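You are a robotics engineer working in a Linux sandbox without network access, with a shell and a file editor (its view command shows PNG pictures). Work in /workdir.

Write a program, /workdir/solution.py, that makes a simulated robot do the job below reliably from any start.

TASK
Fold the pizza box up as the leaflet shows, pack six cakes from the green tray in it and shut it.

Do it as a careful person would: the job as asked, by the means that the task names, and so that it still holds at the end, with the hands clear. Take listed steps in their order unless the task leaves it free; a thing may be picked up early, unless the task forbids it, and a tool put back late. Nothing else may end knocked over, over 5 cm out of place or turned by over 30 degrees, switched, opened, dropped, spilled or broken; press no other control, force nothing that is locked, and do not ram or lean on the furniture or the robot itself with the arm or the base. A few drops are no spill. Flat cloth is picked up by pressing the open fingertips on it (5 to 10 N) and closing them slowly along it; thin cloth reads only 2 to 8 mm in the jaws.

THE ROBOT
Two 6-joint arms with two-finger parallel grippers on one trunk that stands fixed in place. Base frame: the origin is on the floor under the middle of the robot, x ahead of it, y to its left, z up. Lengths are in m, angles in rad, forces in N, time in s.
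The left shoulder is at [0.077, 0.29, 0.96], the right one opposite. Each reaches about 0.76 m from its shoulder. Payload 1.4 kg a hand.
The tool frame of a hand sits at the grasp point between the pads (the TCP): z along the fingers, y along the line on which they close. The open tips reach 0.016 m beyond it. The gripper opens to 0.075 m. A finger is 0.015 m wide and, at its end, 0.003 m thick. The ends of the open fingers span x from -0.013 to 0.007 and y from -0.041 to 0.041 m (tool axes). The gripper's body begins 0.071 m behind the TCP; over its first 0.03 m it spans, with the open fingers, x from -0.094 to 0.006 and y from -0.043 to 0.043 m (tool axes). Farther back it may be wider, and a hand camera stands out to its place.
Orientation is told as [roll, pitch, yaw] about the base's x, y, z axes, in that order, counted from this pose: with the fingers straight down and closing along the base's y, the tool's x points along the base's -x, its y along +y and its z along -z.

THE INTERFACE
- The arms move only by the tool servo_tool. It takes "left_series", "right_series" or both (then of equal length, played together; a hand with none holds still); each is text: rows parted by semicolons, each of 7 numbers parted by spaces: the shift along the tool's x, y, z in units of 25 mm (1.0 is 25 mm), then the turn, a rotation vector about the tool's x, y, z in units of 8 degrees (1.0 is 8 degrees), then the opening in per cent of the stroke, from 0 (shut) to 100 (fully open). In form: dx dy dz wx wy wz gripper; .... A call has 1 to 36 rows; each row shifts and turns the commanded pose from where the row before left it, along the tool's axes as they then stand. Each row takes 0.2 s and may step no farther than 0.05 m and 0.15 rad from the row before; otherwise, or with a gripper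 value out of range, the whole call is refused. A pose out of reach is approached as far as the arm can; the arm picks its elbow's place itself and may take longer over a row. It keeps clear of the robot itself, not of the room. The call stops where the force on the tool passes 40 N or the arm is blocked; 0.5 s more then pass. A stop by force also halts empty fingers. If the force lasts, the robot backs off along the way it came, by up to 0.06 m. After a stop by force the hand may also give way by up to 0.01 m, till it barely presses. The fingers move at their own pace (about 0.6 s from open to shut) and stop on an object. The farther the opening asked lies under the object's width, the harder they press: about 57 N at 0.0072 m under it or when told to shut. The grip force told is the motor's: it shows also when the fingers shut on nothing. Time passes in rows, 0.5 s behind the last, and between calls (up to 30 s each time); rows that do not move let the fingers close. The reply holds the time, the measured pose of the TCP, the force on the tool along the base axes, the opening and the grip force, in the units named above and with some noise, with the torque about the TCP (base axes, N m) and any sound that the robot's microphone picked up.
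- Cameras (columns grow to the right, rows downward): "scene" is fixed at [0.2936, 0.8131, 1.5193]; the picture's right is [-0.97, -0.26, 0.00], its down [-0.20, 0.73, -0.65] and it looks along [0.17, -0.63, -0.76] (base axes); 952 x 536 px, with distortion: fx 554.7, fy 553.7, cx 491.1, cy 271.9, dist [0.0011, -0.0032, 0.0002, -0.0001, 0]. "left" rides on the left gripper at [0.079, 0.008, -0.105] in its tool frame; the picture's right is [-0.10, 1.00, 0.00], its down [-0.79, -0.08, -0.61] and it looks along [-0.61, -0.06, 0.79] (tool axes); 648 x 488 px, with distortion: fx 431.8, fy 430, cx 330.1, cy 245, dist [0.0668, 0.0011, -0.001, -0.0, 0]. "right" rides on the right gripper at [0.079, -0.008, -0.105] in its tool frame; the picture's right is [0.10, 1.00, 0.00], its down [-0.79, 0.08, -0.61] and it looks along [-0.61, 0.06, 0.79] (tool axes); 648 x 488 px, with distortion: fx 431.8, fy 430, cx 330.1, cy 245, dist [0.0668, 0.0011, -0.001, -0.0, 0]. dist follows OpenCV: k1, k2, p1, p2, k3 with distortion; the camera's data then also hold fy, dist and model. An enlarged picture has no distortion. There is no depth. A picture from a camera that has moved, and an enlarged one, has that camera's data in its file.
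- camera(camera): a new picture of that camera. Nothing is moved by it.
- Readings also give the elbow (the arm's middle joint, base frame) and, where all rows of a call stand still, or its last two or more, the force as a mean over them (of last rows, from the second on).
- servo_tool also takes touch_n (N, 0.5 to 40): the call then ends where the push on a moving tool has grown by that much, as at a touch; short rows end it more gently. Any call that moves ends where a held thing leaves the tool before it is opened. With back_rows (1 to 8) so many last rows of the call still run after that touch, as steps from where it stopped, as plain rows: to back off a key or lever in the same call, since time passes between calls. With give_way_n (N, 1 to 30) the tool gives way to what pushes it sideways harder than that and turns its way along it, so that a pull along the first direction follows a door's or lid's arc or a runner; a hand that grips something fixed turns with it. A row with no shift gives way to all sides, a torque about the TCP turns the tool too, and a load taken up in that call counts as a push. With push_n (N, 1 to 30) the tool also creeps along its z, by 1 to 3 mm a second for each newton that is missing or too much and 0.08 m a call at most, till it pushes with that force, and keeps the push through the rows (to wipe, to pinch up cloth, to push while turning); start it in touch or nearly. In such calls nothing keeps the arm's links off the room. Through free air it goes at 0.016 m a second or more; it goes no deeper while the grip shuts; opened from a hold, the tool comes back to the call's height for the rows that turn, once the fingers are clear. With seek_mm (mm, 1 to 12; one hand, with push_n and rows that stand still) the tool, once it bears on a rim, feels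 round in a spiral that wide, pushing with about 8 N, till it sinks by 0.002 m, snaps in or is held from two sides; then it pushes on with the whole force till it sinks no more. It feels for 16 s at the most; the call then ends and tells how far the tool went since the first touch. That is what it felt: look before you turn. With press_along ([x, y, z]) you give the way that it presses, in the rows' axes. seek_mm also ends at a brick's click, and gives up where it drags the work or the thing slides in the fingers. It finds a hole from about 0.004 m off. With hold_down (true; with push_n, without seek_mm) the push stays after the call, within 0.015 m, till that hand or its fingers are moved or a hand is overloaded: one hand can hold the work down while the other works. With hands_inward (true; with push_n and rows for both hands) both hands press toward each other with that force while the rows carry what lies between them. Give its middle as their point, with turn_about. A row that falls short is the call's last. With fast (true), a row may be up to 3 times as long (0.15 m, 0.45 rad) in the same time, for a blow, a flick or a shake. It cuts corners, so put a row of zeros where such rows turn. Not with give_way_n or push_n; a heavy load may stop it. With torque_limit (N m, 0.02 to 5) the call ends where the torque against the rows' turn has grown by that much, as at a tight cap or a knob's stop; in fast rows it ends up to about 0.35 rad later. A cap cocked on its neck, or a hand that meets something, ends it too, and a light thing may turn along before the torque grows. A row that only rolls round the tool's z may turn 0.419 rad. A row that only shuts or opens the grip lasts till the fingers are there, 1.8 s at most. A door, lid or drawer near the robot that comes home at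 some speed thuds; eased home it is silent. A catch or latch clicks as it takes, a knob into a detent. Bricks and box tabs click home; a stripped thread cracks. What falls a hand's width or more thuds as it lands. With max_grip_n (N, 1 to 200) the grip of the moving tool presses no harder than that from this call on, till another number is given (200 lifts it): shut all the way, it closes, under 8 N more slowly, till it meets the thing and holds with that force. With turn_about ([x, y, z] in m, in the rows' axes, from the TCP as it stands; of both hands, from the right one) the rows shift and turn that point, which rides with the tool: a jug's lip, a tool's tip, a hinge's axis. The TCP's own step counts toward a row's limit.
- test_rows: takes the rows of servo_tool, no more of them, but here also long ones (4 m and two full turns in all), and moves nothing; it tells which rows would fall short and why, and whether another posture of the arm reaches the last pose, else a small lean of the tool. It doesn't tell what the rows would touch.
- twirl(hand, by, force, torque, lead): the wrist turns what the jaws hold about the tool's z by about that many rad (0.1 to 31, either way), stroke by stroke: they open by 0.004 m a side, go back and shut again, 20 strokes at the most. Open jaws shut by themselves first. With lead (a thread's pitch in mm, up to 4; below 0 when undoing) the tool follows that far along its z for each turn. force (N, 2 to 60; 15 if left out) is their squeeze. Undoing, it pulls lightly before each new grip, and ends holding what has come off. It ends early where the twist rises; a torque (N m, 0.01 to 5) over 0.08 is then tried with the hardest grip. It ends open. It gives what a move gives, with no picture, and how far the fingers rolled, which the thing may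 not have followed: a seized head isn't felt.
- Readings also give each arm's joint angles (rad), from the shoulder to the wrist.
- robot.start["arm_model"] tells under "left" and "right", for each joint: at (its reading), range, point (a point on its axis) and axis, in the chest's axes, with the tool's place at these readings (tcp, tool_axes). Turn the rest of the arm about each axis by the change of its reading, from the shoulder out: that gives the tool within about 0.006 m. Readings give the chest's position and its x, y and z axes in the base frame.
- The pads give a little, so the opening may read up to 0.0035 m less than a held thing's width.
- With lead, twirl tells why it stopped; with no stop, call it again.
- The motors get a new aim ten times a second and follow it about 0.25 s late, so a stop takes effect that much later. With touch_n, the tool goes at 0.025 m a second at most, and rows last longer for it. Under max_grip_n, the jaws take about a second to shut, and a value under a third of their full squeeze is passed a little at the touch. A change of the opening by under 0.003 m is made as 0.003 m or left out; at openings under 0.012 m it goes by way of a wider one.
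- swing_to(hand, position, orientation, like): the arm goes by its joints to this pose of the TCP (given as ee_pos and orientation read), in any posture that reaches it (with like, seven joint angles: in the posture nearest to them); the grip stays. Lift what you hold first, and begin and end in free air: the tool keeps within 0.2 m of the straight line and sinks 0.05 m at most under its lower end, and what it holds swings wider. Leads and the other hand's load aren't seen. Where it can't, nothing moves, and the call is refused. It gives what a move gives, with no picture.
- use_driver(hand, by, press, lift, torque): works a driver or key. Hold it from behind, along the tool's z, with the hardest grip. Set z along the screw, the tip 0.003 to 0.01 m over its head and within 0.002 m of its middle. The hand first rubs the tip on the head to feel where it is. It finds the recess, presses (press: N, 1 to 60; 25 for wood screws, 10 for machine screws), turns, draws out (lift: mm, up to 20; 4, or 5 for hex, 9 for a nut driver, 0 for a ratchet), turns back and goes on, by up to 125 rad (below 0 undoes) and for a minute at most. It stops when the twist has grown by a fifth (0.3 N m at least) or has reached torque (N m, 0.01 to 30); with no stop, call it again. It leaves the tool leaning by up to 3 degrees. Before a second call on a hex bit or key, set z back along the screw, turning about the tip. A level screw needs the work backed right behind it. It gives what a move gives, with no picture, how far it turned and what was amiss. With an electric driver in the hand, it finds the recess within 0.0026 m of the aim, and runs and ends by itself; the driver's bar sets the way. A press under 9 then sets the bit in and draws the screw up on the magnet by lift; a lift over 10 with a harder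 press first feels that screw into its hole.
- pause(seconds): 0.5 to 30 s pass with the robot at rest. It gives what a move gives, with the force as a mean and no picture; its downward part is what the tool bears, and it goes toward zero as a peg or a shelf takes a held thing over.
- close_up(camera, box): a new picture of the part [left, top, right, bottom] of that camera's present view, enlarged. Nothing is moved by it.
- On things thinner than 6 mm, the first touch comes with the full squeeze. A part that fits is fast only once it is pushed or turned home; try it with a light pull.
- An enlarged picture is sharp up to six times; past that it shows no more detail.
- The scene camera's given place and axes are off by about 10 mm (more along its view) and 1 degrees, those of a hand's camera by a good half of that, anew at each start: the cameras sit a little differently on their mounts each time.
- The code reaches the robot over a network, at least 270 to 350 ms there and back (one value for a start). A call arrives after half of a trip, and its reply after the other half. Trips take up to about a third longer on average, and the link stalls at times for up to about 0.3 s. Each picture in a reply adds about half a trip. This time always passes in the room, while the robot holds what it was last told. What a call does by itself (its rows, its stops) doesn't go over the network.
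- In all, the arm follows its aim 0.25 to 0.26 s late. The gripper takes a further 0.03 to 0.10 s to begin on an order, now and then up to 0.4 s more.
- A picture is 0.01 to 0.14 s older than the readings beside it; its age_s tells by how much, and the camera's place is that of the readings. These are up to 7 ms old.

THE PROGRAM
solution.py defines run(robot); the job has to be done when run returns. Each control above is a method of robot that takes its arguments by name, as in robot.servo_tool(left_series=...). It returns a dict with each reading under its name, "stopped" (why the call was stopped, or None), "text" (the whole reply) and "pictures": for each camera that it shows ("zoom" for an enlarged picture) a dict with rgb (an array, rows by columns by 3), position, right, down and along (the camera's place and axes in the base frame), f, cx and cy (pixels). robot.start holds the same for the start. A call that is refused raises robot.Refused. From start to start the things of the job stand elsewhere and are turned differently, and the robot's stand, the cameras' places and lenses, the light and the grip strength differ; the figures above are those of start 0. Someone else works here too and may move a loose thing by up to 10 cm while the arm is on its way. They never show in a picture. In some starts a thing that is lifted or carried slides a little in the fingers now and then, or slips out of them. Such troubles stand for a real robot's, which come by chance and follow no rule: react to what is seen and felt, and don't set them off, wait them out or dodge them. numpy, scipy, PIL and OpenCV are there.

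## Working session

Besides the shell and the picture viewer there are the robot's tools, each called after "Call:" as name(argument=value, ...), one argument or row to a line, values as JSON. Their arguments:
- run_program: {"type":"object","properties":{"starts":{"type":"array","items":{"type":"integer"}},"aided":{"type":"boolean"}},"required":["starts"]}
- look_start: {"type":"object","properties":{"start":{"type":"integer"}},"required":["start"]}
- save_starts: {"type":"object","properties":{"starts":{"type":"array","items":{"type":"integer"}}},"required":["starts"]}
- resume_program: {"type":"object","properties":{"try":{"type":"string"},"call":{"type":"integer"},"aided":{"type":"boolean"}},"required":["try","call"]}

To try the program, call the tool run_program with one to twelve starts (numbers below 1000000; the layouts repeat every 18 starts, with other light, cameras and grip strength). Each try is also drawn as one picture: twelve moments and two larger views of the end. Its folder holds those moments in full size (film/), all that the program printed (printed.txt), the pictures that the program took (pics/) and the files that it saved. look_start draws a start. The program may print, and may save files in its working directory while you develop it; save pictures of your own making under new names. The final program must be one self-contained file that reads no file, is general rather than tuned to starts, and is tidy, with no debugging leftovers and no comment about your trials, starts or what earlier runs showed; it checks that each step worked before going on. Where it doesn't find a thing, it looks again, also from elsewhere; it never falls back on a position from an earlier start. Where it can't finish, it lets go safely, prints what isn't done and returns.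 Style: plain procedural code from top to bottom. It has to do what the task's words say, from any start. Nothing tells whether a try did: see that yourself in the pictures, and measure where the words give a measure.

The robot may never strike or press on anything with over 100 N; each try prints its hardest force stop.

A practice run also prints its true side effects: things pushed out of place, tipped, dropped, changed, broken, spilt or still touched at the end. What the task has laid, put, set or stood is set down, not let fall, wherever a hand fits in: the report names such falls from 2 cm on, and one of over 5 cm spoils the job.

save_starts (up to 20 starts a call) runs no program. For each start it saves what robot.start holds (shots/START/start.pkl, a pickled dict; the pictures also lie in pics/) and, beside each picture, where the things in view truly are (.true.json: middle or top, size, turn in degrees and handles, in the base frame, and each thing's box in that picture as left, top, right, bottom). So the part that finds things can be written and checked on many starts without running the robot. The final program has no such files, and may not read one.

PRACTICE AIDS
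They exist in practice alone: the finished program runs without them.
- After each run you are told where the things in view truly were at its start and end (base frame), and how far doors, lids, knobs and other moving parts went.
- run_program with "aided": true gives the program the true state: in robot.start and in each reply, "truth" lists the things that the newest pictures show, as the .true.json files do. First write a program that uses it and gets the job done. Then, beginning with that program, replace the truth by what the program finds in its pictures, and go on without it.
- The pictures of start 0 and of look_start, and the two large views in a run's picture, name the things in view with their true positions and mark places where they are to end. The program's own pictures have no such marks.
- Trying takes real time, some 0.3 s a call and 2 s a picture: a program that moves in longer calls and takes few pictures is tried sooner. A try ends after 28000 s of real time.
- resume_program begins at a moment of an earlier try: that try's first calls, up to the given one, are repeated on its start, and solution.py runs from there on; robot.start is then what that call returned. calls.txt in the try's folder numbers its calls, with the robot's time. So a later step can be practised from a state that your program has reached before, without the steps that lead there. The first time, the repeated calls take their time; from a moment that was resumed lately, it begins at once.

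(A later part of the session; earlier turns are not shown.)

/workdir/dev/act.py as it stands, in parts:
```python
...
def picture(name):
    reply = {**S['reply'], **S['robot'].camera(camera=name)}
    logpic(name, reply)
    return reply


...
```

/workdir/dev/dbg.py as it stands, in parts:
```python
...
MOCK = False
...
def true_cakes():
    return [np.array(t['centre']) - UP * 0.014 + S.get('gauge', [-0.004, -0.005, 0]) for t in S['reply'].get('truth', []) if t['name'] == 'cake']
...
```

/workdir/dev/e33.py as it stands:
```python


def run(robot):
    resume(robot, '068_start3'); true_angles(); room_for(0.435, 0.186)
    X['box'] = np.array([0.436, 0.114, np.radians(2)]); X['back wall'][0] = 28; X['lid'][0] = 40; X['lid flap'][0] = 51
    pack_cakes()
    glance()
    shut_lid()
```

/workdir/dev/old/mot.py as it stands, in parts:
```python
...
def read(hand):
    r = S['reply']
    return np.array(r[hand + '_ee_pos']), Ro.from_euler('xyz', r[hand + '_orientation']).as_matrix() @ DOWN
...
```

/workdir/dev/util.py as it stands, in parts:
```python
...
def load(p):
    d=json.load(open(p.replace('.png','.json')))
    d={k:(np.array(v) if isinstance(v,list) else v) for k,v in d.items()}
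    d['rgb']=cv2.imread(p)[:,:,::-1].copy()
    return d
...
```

```bash
cd /workdir && cat dev/dbg.py dev/mock.py dev/mk.sh dev/plan.py dev/e19.py dev/e32.py dev/e31.py
```

```text
import pickle, copy
LOG = []
STRICT = True
PICS = []
np.set_printoptions(suppress=True, linewidth=200)
def dump():
    pickle.dump(dict(LOG=LOG, PICS=PICS), open('log.pkl', 'wb'))
def state():
    return copy.deepcopy(({k: v for k, v in S.items() if isinstance(k, tuple) or k == 'keep'}, X))
def log():
    r = S['reply']
    extra = [l for l in r['text'].split('\n') if not l.startswith(('time', 'left_', 'right_', 'chest', 'left joints', 'right joints', 'stops so far')) or 'stopped' in l]
    if ''.join(extra): print('  >>', ' '.join(extra)[:260])
    if 'out of reach' in r['text']:
        S['short'] = S.get('short', 0) + 1
        if S['short'] > 3: raise SystemError('too many short rows')
    if r['stopped'] and STRICT and 'left the tool' not in r['stopped']:
        LOG.append(({k: v for k, v in r.items() if k != 'pictures'}, *state())); dump(); raise SystemError('stopped')
    LOG.append(({k: v for k, v in r.items() if k != 'pictures'}, *state())); dump()
def logpic(name, r):
    if 'truth' in r: S['reply'] = dict(S['reply'], truth=r['truth'])
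    PICS.append((name, {k: v for k, v in r.items() if k != 'pictures'}, *state())); dump()
def truth():
    return {t['name'].replace('pizza box ', '').replace('left', 'near').replace('right', 'far').replace('lid wing', 'wing'): t for t in S['reply'].get('truth', []) if t['name'] != 'cake'}
def true_angles():
    if MOCK: return
    for n, t in truth().items():
        if n in X and 'now' in t: X[n] = np.array([float(t['now'])])
def show(tag='', hands=()):
    T = truth(); r = S['reply']; s = '%s t=%.0f' % (tag, r['time'] if 'time' in r else -1)
    if 'pizza box' in T:
        b = T['pizza box']; b = '%.0f,%.0f,%.0f/%s' % (*np.multiply(b['centre'][:2], 1000), b['yaw'], b['tilt'])
        if b != S.get('shownbox'): s += ' box ' + b
        S['shownbox'] = b
    ab = lambda n: ''.join(w[0] for w in n.split()).upper()
    s += ' ' + ' '.join('%s=%.0f' % (ab(n), t['now']) for n, t in T.items() if 'now' in t and abs(t['now'] - S.get('shown' + n, 0)) > 1.4 and not S.update({'shown' + n: t['now']}))
    for h in hands:
        p, R = measured(h); o, B = box_frame(); a = S['aim', h]
        s += ' | %s d%s r%s F%s g%.0f' % (np.round(B.T @ (p - o) * 1000).astype(int), np.round(B.T @ (p - a[0]) * 1000).astype(int), np.round(B.T @ Rotation.from_matrix(R @ a[1].T).as_rotvec(degrees=True)).astype(int), np.round(B.T @ r[h + '_wrist_force']).astype(int), r[h + '_grip_width'] * 1000)
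    print(s)
def at(uvz, R, g=0, push=(0, 0, 0)):
    o, B = box_frame()
    return pose(o + B @ np.array(uvz, float) / 1000, B @ R, g / 1000, B @ np.array(push, float))
def tool(yaw, lean_dir=0, lean=0):
    a = np.radians(lean_dir)
    return rot([-np.sin(a), np.cos(a), 0], lean) @ rot([0, 0, 1], yaw) @ DOWN
def setup(robot):
    begin(robot)
    S['scene'] = view_of('scene', robot.start['pictures']['scene'], robot.start)
    X['box'] = np.array([0.44, 0.18, 0.0]); search_box(S['scene'], 0.24, 0.9, 0.008)
    refine([S['scene']], {'box': BOX_DOUBT, 'scene': SCENE_DOUBT}, (7, 4, 3))
    survey('left', [(0, -90, 0, 0, 15), (60, -60, -85, 0, 25), (-60, 40, -85, 0, -15), (0, 110, 0, 30, 0), (0, 60, 0, -30, 0), (60, 200, 85, 0, 25), (-60, 100, 85, 0, -15), (0, 260, 0, 0, 0)], S['scene'])
def peek(hand, uvz, R, zoom=True):
    p = on_box(*np.array(uvz) / 1000)
    travel(hand, viewing(hand, p, R), wait=1)
    if zoom: zoomed(on_box(0, 0.04), 0.2)
    r = picture(hand); true_angles()
    v = view_of(hand, r['pictures'][hand], r)
    search_box(v, 0.03, 0.12, 0.004); refine([v], {'box': BOX_DOUBT, 'wobble': WOBBLE}, (10, 6, 3))
    print('peek', np.round(X['box'] * [1000, 1000, 57.3], 1), np.round(support(v), 2)); X['wobble'] = np.zeros(6)
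def resume(robot, run):
    import json
    D = pickle.load(open('/workdir/runs/%s/log.pkl' % run, 'rb'))
    r, St, Xs = min(D['LOG'], key=lambda l: abs(l[0]['time'] - robot.start['time']))
    print('resumed', r['time'], robot.start['time'])
    S.update({('trim', h): np.zeros(3) for h in HANDS}); S.update({k: v for k, v in St.items() if k[0] != 'trim' or len(v) == 3}); X.update(Xs); S['robot'], S['reply'] = robot, robot.start
    s0 = pickle.load(open('/workdir/shots/%s/start.pkl' % run.split('start')[1], 'rb'))
    S['scene'] = view_of('scene', s0['pictures']['scene'], s0); log()
MOCK = False
def check(paths):
    if not MOCK: return
    n = max(len(p) for p in paths.values()); P = {h: paths.get(h, [S['aim', h]] * n) for h in HANDS}
    c = [apart(spheres('left', strained('left', a)), spheres('right', strained('right', b))) for a, b in zip(P['left'], P['right'])]
    if min(c) < 0.03: import traceback; print('CLOSE %.0f at %d/%d' % (min(c) * 1000, np.argmin(c), n), list(paths), [f.name for f in traceback.extract_stack()[-6:-2]])
    c = [apart(spheres('left', a), spheres('right', b)) for a, b in zip(P['left'], P['right'])]
    if min(c) < 0.03: print('NEAR %.0f at %d/%d' % (min(c) * 1000, np.argmin(c), n))
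    for h, p in paths.items():
        m = [readings(h, a)[1] for a in p]
        if min(m) < 0.02: print('REACH', h, np.round(min(m), 2), np.argmin(m), n, np.round(joints(h, *p[np.argmin(m)][:2])[0], 2))
        low = min((C[14:, 2] - C[14:, 3]).min() for C in (spheres(h, a) for a in p)) - TABLE
        if low < 0.03: print('LOW', h, round(low * 1000))
        d = [off_card(spheres(h, a)[8:]) for a in p]
        if min(d) < 0.006: print('CARD', h, round(min(d) * 1000), np.argmin(d), n)
        plate = min(off_trunk(spheres(h, a)) for a in p)
        if plate < 0.015: print('PLATE', h, round(plate * 1000))
NOVISION = False
def plan_info(hand, how, aim, poses):
    if not MOCK and not S.get('plans'): return
    h = other(hand); busy = np.vstack([spheres(hand, strained(hand, p)) for p in poses])
    hw = [x if isinstance(x, str) else round(float(x), 3) for x in how if not isinstance(x, (dict, np.ndarray))]
    print('plan', hand, hw, 'm%.2f' % margin(hand, *poses), '| hold', np.round(box_frame()[1].T @ (aim[0] - on_box(0, 0)) * 1000).astype(int)[:2], 'lean%.0f' % np.degrees(np.arccos(-aim[1][2, 2])), 'm%.2f' % margin(h, aim), 'apart%.0f' % (apart(spheres(h, strained(h, aim)), busy) * 1000), 'card%.0f' % (off_card(spheres(h, aim)[2:]) * 1000), 'F%.0f' % aim[3][2])
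def info(tag, hand, plane, which=1):
    if MOCK: return
    F = S['reply'][hand + '_wrist_force']
    show('%s %s F%s' % (tag, np.round(fingertip(hand, plane, which) * 1000).astype(int), np.round(np.array([plane[1], UP]) @ F).astype(int)))
def look():
    if MOCK: return
    views = []
    for h in HANDS:
        r = picture(h); true_angles(); views.append(view_of(h, r['pictures'][h], r))
    zoomed(on_box(0, 0.04, 0.03), 0.2); true_angles()
    b = truth()['pizza box']; t = np.array([*b['centre'][:2], np.radians(b['yaw'])]); t[2] = (t[2] + 1.57) % np.pi - 1.57
    X['box'] = t + S.get('gauge', [-0.004, -0.004, 0]); refine(views, {'box': np.array([0.003, 0.003, 0.02])}, (8, 5, 3))
    show('look %s %s' % (np.round((X['box'] - t) * [1000, 1000, 57.3], 1), np.round([support(v)[1] for v in views], 2)))
def inspect(tag=''):
    for h, p, back in (('right', on_box(0, 0.08, 0.05), 20), ('left', on_box(0, 0.15, 0.07), 5)):
        overview(h, p, back); true_angles(); show(tag + ' ' + h)
def glance():
    overview('left', on_box(0, 0.13, 0.07), 5); true_angles()
    if MOCK: return
    zoomed(on_box(0, 0.04, 0.03), 0.2); true_angles()
    b = truth()['pizza box']; t = np.array([*b['centre'][:2], np.radians(b['yaw'])]); t[2] = (t[2] + 1.57) % np.pi - 1.57
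    show('glance %s' % np.round((X['box'] - t) * [1000, 1000, 57.3], 1))
    X['box'] = t + S.get('gauge', [-0.004, -0.005, 0])
def room_for(x0, y0):
    S['plans'] = True; S['left end'] = max(0.63, y0 + 0.47); S['right end'] = y0 - 0.17; S['depths'] = np.clip([0.38, 0.44], x0 - 0.065, x0 + 0.01)
def true_cakes():
    return [np.array(t['centre']) - UP * 0.014 + S.get('gauge', [-0.004, -0.005, 0]) for t in S['reply'].get('truth', []) if t['name'] == 'cake']
def find_cakes():
    overview('right', np.array([0.42, -0.17, TABLE]), 10, 0.4)
    if MOCK: return [np.array([x, y, 0.744]) for x in (0.375, 0.454) for y in (-0.25, -0.172, -0.094)]
    print(len(true_cakes()), 'cakes'); return true_cakes()
def find_cake(hand, cake):
    picture(hand)
    return min(true_cakes() or [cake], key=lambda c: np.linalg.norm(c - cake))
def show_cakes():
    o, B = box_frame()
    print('cakes in', [tuple(int(x) for x in np.round(B.T @ (c - o) * 1000)) for c in true_cakes() if np.linalg.norm(c - o) < 0.12])
"""dry run: perfect arms, the box is drawn where the program believes it is"""
import sys,pickle,os,numpy as np,cv2
from scipy.spatial.transform import Rotation as Ro
os.chdir('/tmp'); G={'__name__':'sol'}; exec(compile(open('/workdir/solution.py').read(),'solution.py','exec'),G)
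class Robot:
    class Refused(Exception): pass
    def __init__(s,k):
        s.start=pickle.load(open(f'/workdir/shots/{k}/start.pkl','rb')); s.start.pop('truth',None); s.r={k:v for k,v in s.start.items() if k!='pictures'}; s.r.update(text='',stopped=None); s.t=0; s.n=0; s.pics=0
    def servo_tool(s,**k):
        s.n+=1
        for h in G['HANDS']:
            if h+'_series' in k:
                tip,R=G['read_pose'](s.r,h); p=tip-R@G['TIP']; rows=k[h+'_series'].split(';'); assert len(rows)<=36
                for row in rows:
                    x=np.array(row.split(),float); assert np.isfinite(x).all(); p=p+R@x[:3]*.025; R=R@G['turned'](np.radians(x[3:6]*8))
                s.r=dict(s.r,**{h+'_ee_pos':list(p),h+'_orientation':list(Ro.from_matrix(R@G['DOWN'].T).as_euler('xyz')),h+'_grip_width':x[6]*.00075})
        s.t+=len(rows)*.2+.9; s.r['time']=s.t; return dict(s.r,pictures={})
    def draw(s,c,name):
        im=np.zeros_like(c['rgb']); im[:]=(120,80,50); v=G['view_of'](name,dict(c,rgb=im),s.r); eye=G['lens'](v)[0]
        P=[G['placed'](o,np.full(len(o),k)) for k,(_,o) in enumerate(G['PANELS'].values())]
        for p in sorted(P,key=lambda p:-np.linalg.norm(p.mean(0)-eye)+10*p[:,2].mean()):
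            n=G['unit'](np.cross(p[1]-p[0],p[-1]-p[0])); cv2.fillPoly(im,[np.clip(G['project'](v,p),-9999,9999).round().astype(np.int32)],tuple(float(a*(.75+.25*abs(n[2]))) for a in (200,170,120)))
        if name!='scene':
            tip,R=G['read_pose'](s.r,name)
            for o,q in zip(G['FINGER_OUTLINES'][::1 if name=='left' else -1],G['project'](dict(v,name='scene'),tip+G['FINGER_ENDS']@R.T)): cv2.fillPoly(im,[np.int32(np.multiply(o,[1 if name=='left' else -1,1])+q)],(30,30,30))
        s.pics+=1; s.t+=.6; return dict(c,rgb=im)
    def camera(s,camera):
        c=dict(s.start['pictures'][camera])
        if camera!='scene':
            t0,R0=G['read_pose'](s.start,camera); t,R=G['read_pose'](s.r,camera); C=R@R0.T
            c['position']=t+C@(np.array(c['position'])-t0)
            for k in ('right','down','along'): c[k]=C@c[k]
        return dict(text='',stopped=None,pictures={camera:s.draw(c,camera)})
    def close_up(s,camera,box):
        c=dict(s.start['pictures'][camera]); k=952/(box[2]-box[0]); c.update(f=c['f']*k,fy=c['f']*k,cx=(c['cx']-box[0])*k,cy=(c['cy']-box[1])*k,dist=(0,0))
        return dict(text='',stopped=None,pictures={'zoom':s.draw(c,camera)})
    def pause(s,seconds): s.t+=seconds; return dict(s.r,pictures={})
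G['dump']=lambda:None; G['MOCK']=True; G['show']=G['info']=lambda t='',*a:print('-',t)
real_measured=G['measured']; G['measured']=lambda h: G['S']['aim',h][:2] if ('aim',h) in G['S'] and np.abs(G['S']['aim',h][3]).max()>0 else real_measured(h)
r=Robot(int(sys.argv[1]) if len(sys.argv)>1 else 3)
def fake(robot,run):
    D=pickle.load(open('/workdir/runs/%s/log.pkl'%run,'rb')); T=float([l.split()[1] for l in open('/workdir/runs/%s/calls.txt'%run) if l.split()[0]==sys.argv[2]][0])
    rr=min(D['LOG'],key=lambda l:abs(l[0]['time']-T))[0]; robot.start=dict(rr,pictures=robot.start['pictures']) ; s0=robot.start; robot.r=dict(rr,text='',stopped=None); robot.t=T; real(robot,run); robot.start=pickle.load(open(f'/workdir/shots/{sys.argv[1]}/start.pkl','rb'))
if len(sys.argv)>2: real=G['resume']; G['resume']=fake
G['run'](r); print('mock: time %.0f calls %d pics %d'%(r.t,r.n,r.pics))
#!/bin/bash
cd /workdir; cat dev/kin.py dev/card.py dev/see.py dev/mot.py dev/act.py dev/dbg.py dev/two.py dev/$1 > solution.py; python3 -m py_compile solution.py
"""planning-only dry run over box poses: python3 dev/plan.py 'x,y,yaw;...' 'code'"""
import sys,os
args=sys.argv[1:]; sys.argv=['m','3']
src=open('/workdir/dev/mock.py').read(); exec(src[:src.index("G['run'](r)")])
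G['show']=G['info']=lambda *a:None
for p in args[0].split(';'):
    x,y,a=map(float,p.split(',')); r=Robot(3); X=G['X']
    for n in X: X[n]=np.zeros_like(X[n])
    G['begin'](r); X['box']=np.array([x,y,np.radians(a)]); print('==',p)
    try: exec(args[1],G)
    except G['Trouble'] as e: print('TROUBLE',e)
    print('   t=%.0f'%r.t)


def run(robot):
    resume(robot, '024_start3'); true_angles(); S['verbose'] = True
    break_side('near'); break_side('far')
    fold_side('near'); fold_side('far'); fold_ear('near', 'front'); fold_ear('far', 'front')
    raise_front(); roll_front(); look()


def run(robot):
    resume(robot, '066_start3'); true_angles(); room_for(0.435, 0.186)
    if MOCK: X['back wall'][0] = 40; X['lid'][0] = 42; X['near wing'][0] = 92
    fold_wing('far')
    fold_lid_flap()
    leave_box()
    inspect('flap'); glance()
    shut_lid()


def run(robot):
    resume(robot, '064_start3'); true_angles(); S['left end'] = 0.186 + 0.49
    name, hand = 'near wing', 'left'
    into = rot(UP, 10) @ [0, -1, 0]
    R = np.array([cross(UP, into), UP, into]).T
    point = np.array([-0.128, 0.25, HALF_CARD]) + R[:, 0] * 0.004
    def at_(angle, gap=0):
        return grasping(hand, name, point, R, gap, {name: angle})
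    _, _, stance = get_ready([(hand, 0, [hovering(hand, at_(73, 0.055), 0.06), at_(73), at_(135)], [])], FLOOR)
    press('right', stance)
    settle(hand, hovering(hand, at_(73, 0.055), 0.03))
    go(hand, at_(73, 0.055), step=0.01, wait=1)
    for hold in (0, 0, 0, 10, 20, 30, 60, 120, 240):
        now = X[name][0]
        go(hand, at_(now), wait=5)
        go(hand, *(at_(a) for a in np.linspace(now, 138, 8)), turn=0.14, wait=2); picture('left'); peak = truth().get(name, {}).get('now')
        for k in range(0, hold, 30):
            robot.pause(seconds=min(30, hold - k))
        go(hand, *(at_(a) for a in np.linspace(138, now + 12, 8)), turn=0.14)
        go(hand, at_(now + 5, 0.04), wait=4); picture('left'); true_angles()
        print(hold, peak, X[name], X['lid'], X['back wall'])
```

```bash
cd /workdir && python3 - <<'E'
import json,glob,numpy as np
for k in range(18):
    T=[]
    for f in glob.glob(f'shots/{k}/pics/*.true.json')+glob.glob(f'shots/{k}/*.true.json'):
        T+=json.load(open(f)) if isinstance(json.load(open(f)),list) else json.load(open(f)).get('things',[])
    c={tuple(np.round(t['centre'][:2],3)) for t in T if t['name']=='cake'}
    tr={(tuple(np.round(t['centre'][:2],3)),t.get('yaw')) for t in T if 'tray' in t['name']}
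    b={(tuple(np.round(t['centre'][:2],3)),t.get('yaw')) for t in T if t['name']=='pizza box'}
    print(k,[ (tuple(map(float,x[0])),x[1]) for x in b],[ (tuple(map(float,x[0])),x[1]) for x in tr],sorted(tuple(map(float,x)) for x in c))
print({t['name'] for t in T})
E
tail -5 runs/068_start3/printed.txt; sed -n 455,462p runs/068_start3/calls.txt
```

```text
0 [((0.414, 0.237), -29.0)] [] [(0.389, -0.087), (0.421, -0.158), (0.453, -0.229), (0.462, -0.054), (0.494, -0.125), (0.526, -0.197)]
1 [((0.507, 0.235), 19.0)] [((0.545, -0.171), -91.0)] [(0.467, -0.21), (0.468, -0.13), (0.545, -0.211), (0.546, -0.131), (0.623, -0.212), (0.624, -0.132)]
2 [((0.396, 0.123), 17.0)] [((0.351, -0.259), -146.0)] [(0.274, -0.218), (0.318, -0.282), (0.34, -0.173), (0.362, -0.346), (0.384, -0.237), (0.428, -0.301)]
3 [((0.435, 0.186), 6.0)] [((0.414, -0.172), -1.0)] [(0.372, -0.249), (0.374, -0.171), (0.376, -0.093), (0.452, -0.251), (0.454, -0.173), (0.456, -0.095)]
4 [((0.489, 0.273), -5.0)] [((0.494, -0.113), -58.0)] [(0.407, -0.12), (0.449, -0.188), (0.473, -0.079), (0.515, -0.147), (0.54, -0.038), (0.582, -0.106)]
5 [((0.493, 0.153), 8.0)] [((0.484, -0.235), 1.0)] [(0.443, -0.157), (0.444, -0.235), (0.445, -0.313), (0.523, -0.156), (0.524, -0.234), (0.525, -0.312)]
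6 [((0.46, 0.164), 18.0)] [((0.42, -0.198), 97.0)] [(0.337, -0.168), (0.347, -0.248), (0.414, -0.158), (0.425, -0.238), (0.492, -0.149), (0.502, -0.228)]
7 [((0.417, 0.197), -2.0)] [((0.43, -0.146), -135.0)] [(0.347, -0.119), (0.402, -0.174), (0.403, -0.062), (0.458, -0.229), (0.458, -0.117), (0.514, -0.172)]
8 [((0.434, 0.252), 27.0)] [((0.351, -0.077), 121.0)] [(0.264, -0.083), (0.305, -0.152), (0.331, -0.043), (0.372, -0.112), (0.398, -0.003), (0.439, -0.072)]
9 [((0.457, 0.042), -20.0)] [((0.459, -0.293), -116.0)] [(0.372, -0.295), (0.406, -0.223), (0.442, -0.329), (0.477, -0.257), (0.513, -0.363), (0.547, -0.29)]
10 [((0.46, 0.209), -19.0)] [((0.418, -0.221), -101.0)] [(0.334, -0.246), (0.349, -0.167), (0.41, -0.261), (0.425, -0.182), (0.487, -0.275), (0.502, -0.197)]
11 [((0.358, 0.257), -18.0)] [((0.378, -0.109), -70.0)] [(0.291, -0.098), (0.318, -0.173), (0.365, -0.071), (0.392, -0.146), (0.438, -0.045), (0.465, -0.12)]
12 [((0.39, 0.241), -6.0)] [] [(0.362, -0.163), (0.413, -0.222), (0.423, -0.11), (0.464, -0.281), (0.474, -0.169), (0.525, -0.228)]
13 [((0.354, 0.139), -16.0)] [((0.35, -0.252), 158.0)] [(0.284, -0.31), (0.312, -0.238), (0.341, -0.165), (0.358, -0.34), (0.387, -0.267), (0.415, -0.194)]
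14 [((0.398, 0.276), -9.0)] [((0.427, -0.163), 89.0)] [(0.348, -0.201), (0.35, -0.121), (0.426, -0.203), (0.428, -0.123), (0.504, -0.205), (0.506, -0.125)]
15 [((0.48, 0.308), 8.0)] [] [(0.472, -0.128), (0.485, -0.05), (0.497, 0.027), (0.551, -0.14), (0.564, -0.063)]
16 [((0.448, 0.204), 4.0)] [] [(0.414, -0.069), (0.422, -0.147), (0.43, -0.224), (0.494, -0.061), (0.502, -0.138), (0.51, -0.216)]
17 [((0.348, 0.176), -9.0)] [((0.386, -0.189), 103.0)] [(0.301, -0.167), (0.318, -0.245), (0.377, -0.15), (0.394, -0.228), (0.453, -0.132), (0.471, -0.21)]
{'pizza box left front ear', 'pizza box', 'pizza box inner wall', 'pizza box right side', 'pizza box wall top', 'pizza box front wall', 'pizza box left side', 'green tray', 'pizza box right front ear', 'cake', 'pizza box inside'}
flap t=1213 box 446,122,4/0 LF=74 | [-14  42  66] d[  7 -11  14] r[-2 -2 -1] F[-2 10 10] g74 | [  4 -65  84] d[ 4  4 30] r[4 0 0] F[ -2 -10   8] g0
in t=1216 box 444,119,8/0 LF=48 L=86 BW=88 | [-15  35  61] d[  6 -18  10] r[-2 -2 -1] F[-3 -1  7] g74 | [ -3 -97  55] d[-3  0 -6] r[1 1 0] F[ 4  1 -1] g0
home t=1222 box 445,119,8/0 LF=9 L=91 | [-14  37  60] d[  7 -16   9] r[-2 -2 -1] F[ 0 -1  2] g75 | [ -4 -52  54] d[-4 -5 -1] r[-1  1  0] F[-3 -3 10] g0
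shut right t=1234 box 444,117,8/0 LF=28 L=60
shut left t=1242 BW=82
455 1137.3 s camera
456 1141.5 s servo_tool
457 1143.4 s servo_tool
458 1143.7 s camera
459 1145.2 s servo_tool
460 1145.5 s camera
461 1146.1 s close_up
462 1149.9 s servo_tool
```

```bash
cd /workdir && python3 - <<'E'
s=open('dev/dbg.py').read()
s=s.replace("""    picture(hand)
    return min(true_cakes()""","""    picture(hand)
    if MOCK: return cake
    return min(true_cakes()""")
open('dev/dbg.py','w').write(s)
E
sh dev/mk.sh e33.py && time python3 dev/mock.py 3 459 | grep -v '^[-\[]\|^CARD\|^cakes' | uniq
```

```text
resumed 1145.2 1145.2
cake 0.534 left 2 6 90 -15
cake 0.604 right 4 30 0 -15
cake 0.587 right 3 24 0 -15
cake 0.576 right 1 30 0 15
cake 0.596 right 1 24 0 15
cake 0.614 right 0 12 0 0
CLOSE 30 at 8/10 ['left', 'right'] ['<module>', 'run', 'shut_lid']
CLOSE 26 at 6/10 ['left', 'right'] ['<module>', 'run', 'shut_lid']
mock: time 1379 calls 83 pics 27
real	0m4.547s
user	0m4.614s
sys	0m0.084s
```

Call:
resume_program(
  try="068_start3",
  call=459,
  aided=true,
)

```text
start 3: the program ran to its end; ended at 1392 s after 113 calls; force stops 0; side effects: none; picture: runs/069_start3/film.png
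truly, at the start (base frame, m): pizza box middle [0.435, 0.186, 0.741], turned 6.0 degrees; cake middle [0.452, -0.251, 0.758], turned -1.0 degrees; pizza box inside top [0.435, 0.188, 0.743], turned 6.0 degrees; cake middle [0.454, -0.173, 0.758], turned -1.0 degrees; cake middle [0.376, -0.093, 0.758], turned -1.0 degrees; cake middle [0.374, -0.171, 0.758], turned -1.0 degrees; cake middle [0.372, -0.249, 0.758], turned -1.0 degrees; cake middle [0.456, -0.095, 0.758], turned -1.0 degrees; green tray middle [0.414, -0.172, 0.747], turned -1.0 degrees; pizza box left front ear middle [0.32, 0.066, 0.741], turned to -0.0 degrees (shut 90.0, open 0.0); pizza box left side middle [0.308, 0.173, 0.741], turned to 0.0 degrees (shut 90.0, open 0.0); pizza box front wall middle [0.446, 0.08, 0.741], turned to -0.0 degrees (shut 90.0, open 0.0); pizza box wall top middle [0.449, 0.051, 0.741], turned to -0.0 degrees (shut 90.0, open 0.0); pizza box left back ear middle [0.297, 0.279, 0.741], turned to 0.0 degrees (shut 90.0, open 0.0); pizza box inner wall middle [0.452, 0.023, 0.741], turned to -0.0 degrees (shut 90.0, open 0.0); pizza box back wall middle [0.424, 0.293, 0.741], turned to -0.0 degrees (shut 90.0, open 0.0)
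truly, at the end (base frame, m): pizza box middle [0.421, 0.174, 0.741], turned -2.0 degrees; cake middle [0.364, 0.204, 0.757], turned 14.0 degrees; cake middle [0.481, 0.14, 0.757], turned 36.0 degrees; cake middle [0.423, 0.14, 0.757], turned 49.0 degrees; cake middle [0.368, 0.143, 0.757], turned 40.0 degrees; pizza box lid flap middle [0.422, 0.214, 0.928], turned to 63.3 degrees (shut 90.0, open 0.0); pizza box left lid wing middle [0.327, 0.244, 0.85], turned to 90.9 degrees (shut 90.0, open 0.0); pizza box lid middle [0.424, 0.261, 0.854], turned to 57.5 degrees (shut 90.0, open 0.0); pizza box right lid wing middle [0.521, 0.238, 0.85], turned to 88.9 degrees (shut 90.0, open 0.0); pizza box left back ear middle [0.351, 0.255, 0.767], turned to 89.4 degrees (shut 90.0, open 0.0); pizza box back wall middle [0.424, 0.271, 0.762], turned to 52.1 degrees (shut 90.0, open 0.0); pizza box left side middle [0.32, 0.177, 0.767], turned to 90.9 degrees (shut 90.0, open 0.0); pizza box wall top middle [0.418, 0.095, 0.793], turned to 84.0 degrees (shut 90.0, open 0.0); pizza box inner wall middle [0.419, 0.099, 0.768], turned to 95.2 degrees (shut 90.0, open 0.0); pizza box front wall middle [0.418, 0.092, 0.767], turned to 89.5 degrees (shut 90.0, open 0.0); pizza box right side middle [0.523, 0.17, 0.767], turned to 88.9 degrees (shut 90.0, open 0.0)
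truly, parts that move: pizza box left front ear turns from 90 (shut) to 0 (open) degrees: -0 at the start, -0 to -0 on the way, -0 at the end; pizza box left side turns from 90 (shut) to 0 (open) degrees: 0 at the start, 0 to 91.2 on the way, 90.9 at the end; pizza box front wall turns from 90 (shut) to 0 (open) degrees: -0 at the start, -0 to 90.5 on the way, 89.5 at the end; pizza box wall top turns from 90 (shut) to 0 (open) degrees: -0 at the start, -0 to 86.9 on the way, 84 at the end; pizza box left back ear turns from 90 (shut) to 0 (open) degrees: 0 at the start, 0 to 92.1 on the way, 89.4 at the end; pizza box inner wall turns from 90 (shut) to 0 (open) degrees: -0 at the start, -0 to 95.4 on the way, 95.2 at the end; pizza box back wall turns from 90 (shut) to 0 (open) degrees: -0 at the start, -0 to 90.6 on the way, 52.1 at the end; pizza box lid flap turns from 90 (shut) to 0 (open) degrees: -1.4 at the start, -10.6 to 107.3 on the way, 63.3 at the end
   11] d[-2  1 -2] r[0 1 1] F[-2  0  2] g40
set t=1198  | [ 0 33 10] d[-2 -2 -2] r[0 1 0] F[2 3 3] g39
cakes in [(57, 36, 3), (-3, 33, 3)]
cake 0.586 right 2 24 0 -15
cake t=1213 LF=51 | [ -77 -286   12] d[-1  1 -1] r[0 1 1] F[0 1 1] g42
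set t=1221  | [-56  34  10] d[-1  0 -2] r[-1  0  0] F[ 0 -1  1] g38
cakes in [(54, 38, 3), (-7, 35, 3), (-62, 33, 3)]
cake 0.576 right 1 30 0 15
cake t=1235 box 435,123,1/0  | [   4 -292   12] d[-1  0 -1] r[0 1 0] F[0 1 1] g40
set t=1243  | [ 55 -25   9] d[-1 -2 -3] r[-1  1  0] F[-2 -2  1] g40
cakes in [(54, 37, 3), (-7, 34, 3), (-62, 33, 3), (55, -28, 3)]
cake 0.596 right 1 24 0 15
cake t=1258 box 436,122,1/0  | [ -81 -366   11] d[-1 -1 -2] r[ 0  1 -1] F[-2 -1  1] g40
set t=1266  | [ -3 -25   7] d[-3 -1 -4] r[-1  1  1] F[0 0 2] g38
cakes in [(54, 37, 3), (-7, 34, 3), (-62, 33, 3), (55, -28, 3), (-3, -28, 3)]
cake 0.614 right 0 12 0 0
cake t=1280  | [  -3 -372   13] d[-1 -1  0] r[ 0  0 -1] F[0 0 0] g40
set t=1288  | [-57 -25  12] d[0 1 1] r[0 0 0] F[1 0 4] g39
cakes in [(54, 37, 3), (-7, 34, 3), (-62, 33, 3), (55, -28, 3), (-3, -28, 3), (-57, -25, 3)]
glance [ 0. -8.  1.] t=1294 FFE=90 NW=92
shut [39 25] F[ 2 -2] t=1314 box 436,123,2/0 BW=47 L=61
shut [ 7 38] F[ 9 -1] t=1318 box 435,128,2/0 BW=90 L=57
shut [ 6 39] F[ 7 -1] t=1322 box 435,128,3/1 L=63
eased [ 7 40] F[ 1 -2] t=1333 box 434,128,3/0 BW=89
over t=1338 box 434,125,3/0 BW=86 L=66 | [-15  60  62] d[-4  3 -8] r[ 3  0 -1] F[ 2  1 -1] g75 | [  2 -67 154] d[2 2 6] r[0 0 0] F[-1 -1  1] g32
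flap t=1342 LF=60 L=72 | [-15  60  63] d[-4  3 -8] r[ 3  0 -1] F[ 1  1 -2] g75 | [ -1 -74 103] d[-1 -2 -2] r[0 0 0] F[1 1 2] g32
flap t=1345 box 436,123,4/0 LF=91 BW=84 L=66 NBE=89 FBE=89 | [-16  57  64] d[-5  0 -7] r[ 2  0 -1] F[-1 10  1] g75 | [  0 -51 113] d[ 0  4 20] r[3 0 1] F[ -3 -13   5] g32
flap t=1348 box 436,124,4/0 LF=94 | [-15  57  64] d[-4  0 -7] r[3 0 0] F[ 0 10  3] g75 | [  2 -51 108] d[ 2  6 39] r[7 0 2] F[  0 -12   8] g32
down t=1350 box 437,124,4/2 LF=91 L=71 | [-15  58  63] d[-4  1 -7] r[3 0 0] F[ 0 10  2] g75 | [  2 -53 102] d[ 2  4 32] r[6 0 2] F[ -1 -14   7] g32
in t=1354 box 436,125,3/0 LF=64 BW=85 | [-15  60  64] d[-4  3 -7] r[3 0 0] F[1 1 0] g75 | [ -3 -98  68] d[-3 -1 -7] r[0 1 0] F[ 4  0 -1] g32
above t=1356 box 436,124,3/0 LF=83 L=67
home t=1361 box 435,126,3/0 LF=106 L=79 | [-15  60  64] d[-4  3 -7] r[3 0 0] F[ 1  0 -1] g75 | [ -1 -62  44] d[ -1 -11 -11] r[-2  1 -1] F[-3 -4  7] g0
shut right t=1383 box 421,174,-2/0 L=58 LF=64 BW=79
shut left t=1392 BW=52
```

View /workdir/runs/069_start3/film.png

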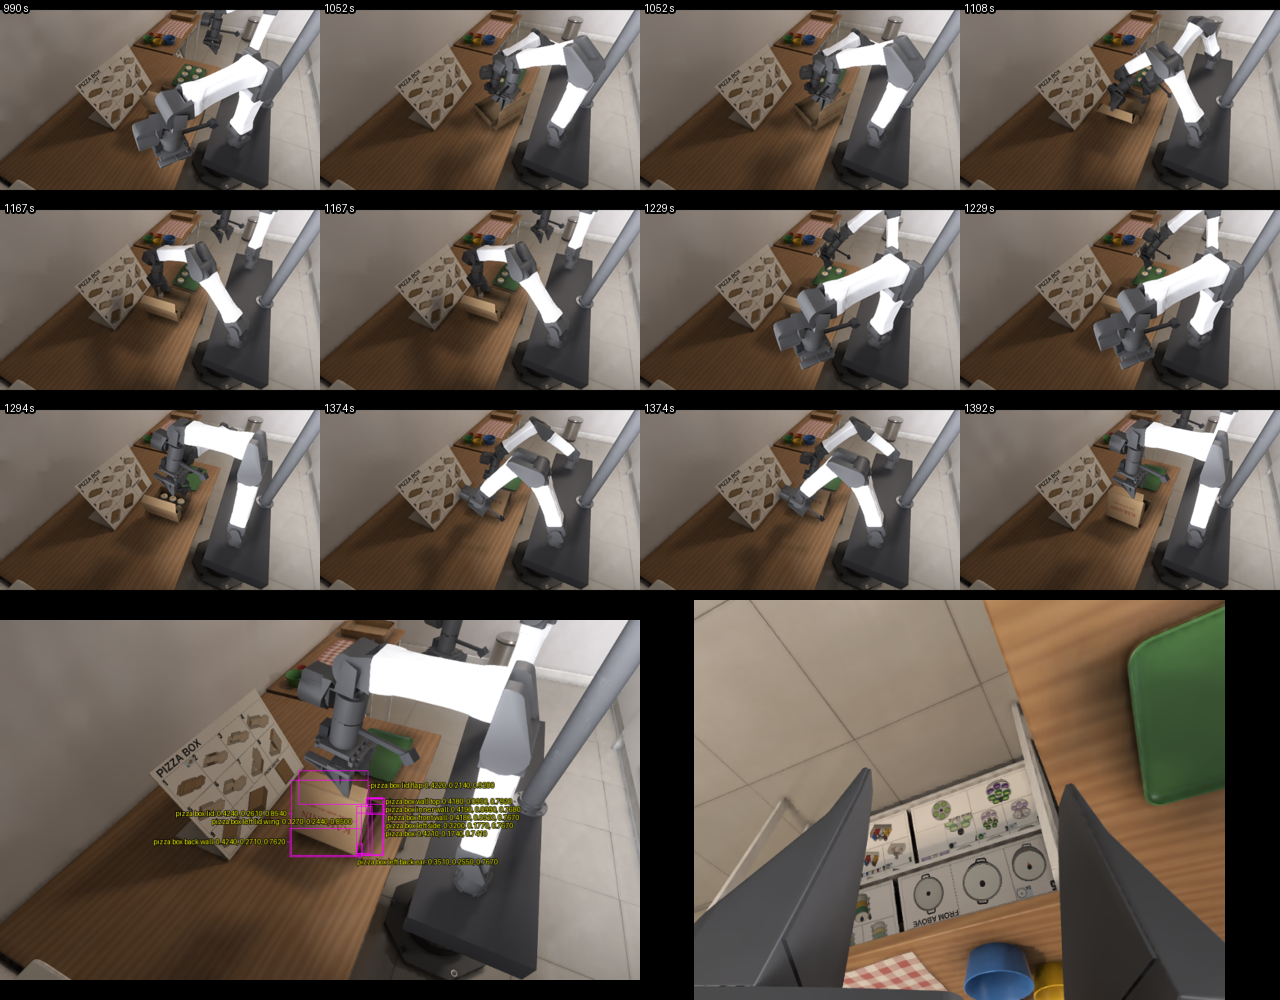

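```bash
cd /workdir && ls runs/069_start3/pics | grep png | tail -30; head -20 runs/069_start3/printed.txt; cat dev/sheet.py
```

```text
530_right.png
533_left.png
543_left.png
545_right.png
555_right.png
557_right.png
566_right.png
569_right.png
578_right.png
580_right.png
589_right.png
591_right.png
600_right.png
603_left.png
604_zoom.png
611_right.png
613_right.png
615_right.png
620_right.png
622_right.png
624_right.png
626_right.png
628_right.png
630_right.png
632_right.png
634_right.png
642_right.png
645_left.png
resumed 1145.2 1145.2
6 cakes
cake 0.532 left 2 6 90 -15
cake t=1163 box 440,120,2/0 FW=90 WT=84 IW=95 NS=91 FS=89 NBE=91 FBE=93 | [ -47 -223   14] d[0 1 1] r[ 1 -1  0] F[-3  4  0] g39
set t=1171 BW=28 FW=89 | [56 38 15] d[1 3 3] r[ 1 -1 -1] F[-3  2  4] g37
cakes in [(57, 36, 3)]
cake 0.604 right 4 30 0 -15
cake t=1185 L=40 | [   8 -213   11] d[-2  1 -2] r[0 1 1] F[-2  0  2] g40
set t=1198  | [ 0 33 10] d[-2 -2 -2] r[0 1 0] F[2 3 3] g39
cakes in [(57, 36, 3), (-3, 33, 3)]
cake 0.586 right 2 24 0 -15
cake t=1213 LF=51 | [ -77 -286   12] d[-1  1 -1] r[0 1 1] F[0 1 1] g42
set t=1221  | [-56  34  10] d[-1  0 -2] r[-1  0  0] F[ 0 -1  1] g38
cakes in [(54, 38, 3), (-7, 35, 3), (-62, 33, 3)]
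cake 0.576 right 1 30 0 15
cake t=1235 box 435,123,1/0  | [   4 -292   12] d[-1  0 -1] r[0 1 0] F[0 1 1] g40
set t=1243  | [ 55 -25   9] d[-1 -2 -3] r[-1  1  0] F[-2 -2  1] g40
cakes in [(54, 37, 3), (-7, 34, 3), (-62, 33, 3), (55, -28, 3)]
cake 0.596 right 1 24 0 15
cake t=1258 box 436,122,1/0  | [ -81 -366   11] d[-1 -1 -2] r[ 0  1 -1] F[-2 -1  1] g40
import cv2,numpy as np,glob,sys
run=sorted(glob.glob('/workdir/runs/%s*'%(sys.argv[1] if sys.argv[1]!='l' else '')))[-1]
pat=sys.argv[2] if len(sys.argv)>2 else 'zoom'
F=[f for f in sorted(glob.glob(run+'/pics/*.png'),key=lambda f:int(f.split('/')[-1].split('_')[0])) if any(p in f.split('/')[-1] for p in pat.split(','))]
if len(sys.argv)>3: F=eval('F['+sys.argv[3]+']') if ':' in sys.argv[3] else [F[int(i)] for i in sys.argv[3].split(',')]
cols=int(sys.argv[4]) if len(sys.argv)>4 else 3
W=int(sys.argv[5]) if len(sys.argv)>5 else 1500//cols
I=[]
for f in F:
    im=cv2.imread(f); im=cv2.resize(im,(W,int(im.shape[0]*W/im.shape[1])),interpolation=cv2.INTER_AREA)
    cv2.putText(im,f.split('/')[-1][:-4],(5,18),0,.55,(0,0,255),2); I.append(im)
H=max(i.shape[0] for i in I); I=[cv2.copyMakeBorder(i,0,H-i.shape[0],0,0,0) for i in I]
while len(I)%cols: I.append(I[0]*0)
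cv2.imwrite('/tmp/a.png',np.vstack([np.hstack(I[k:k+cols]) for k in range(0,len(I),cols)])); print(run,len(F))
```

```bash
cd /workdir && python3 dev/sheet.py 069 right -12: 4 400
```

```text
/workdir/runs/069_start3 12
```

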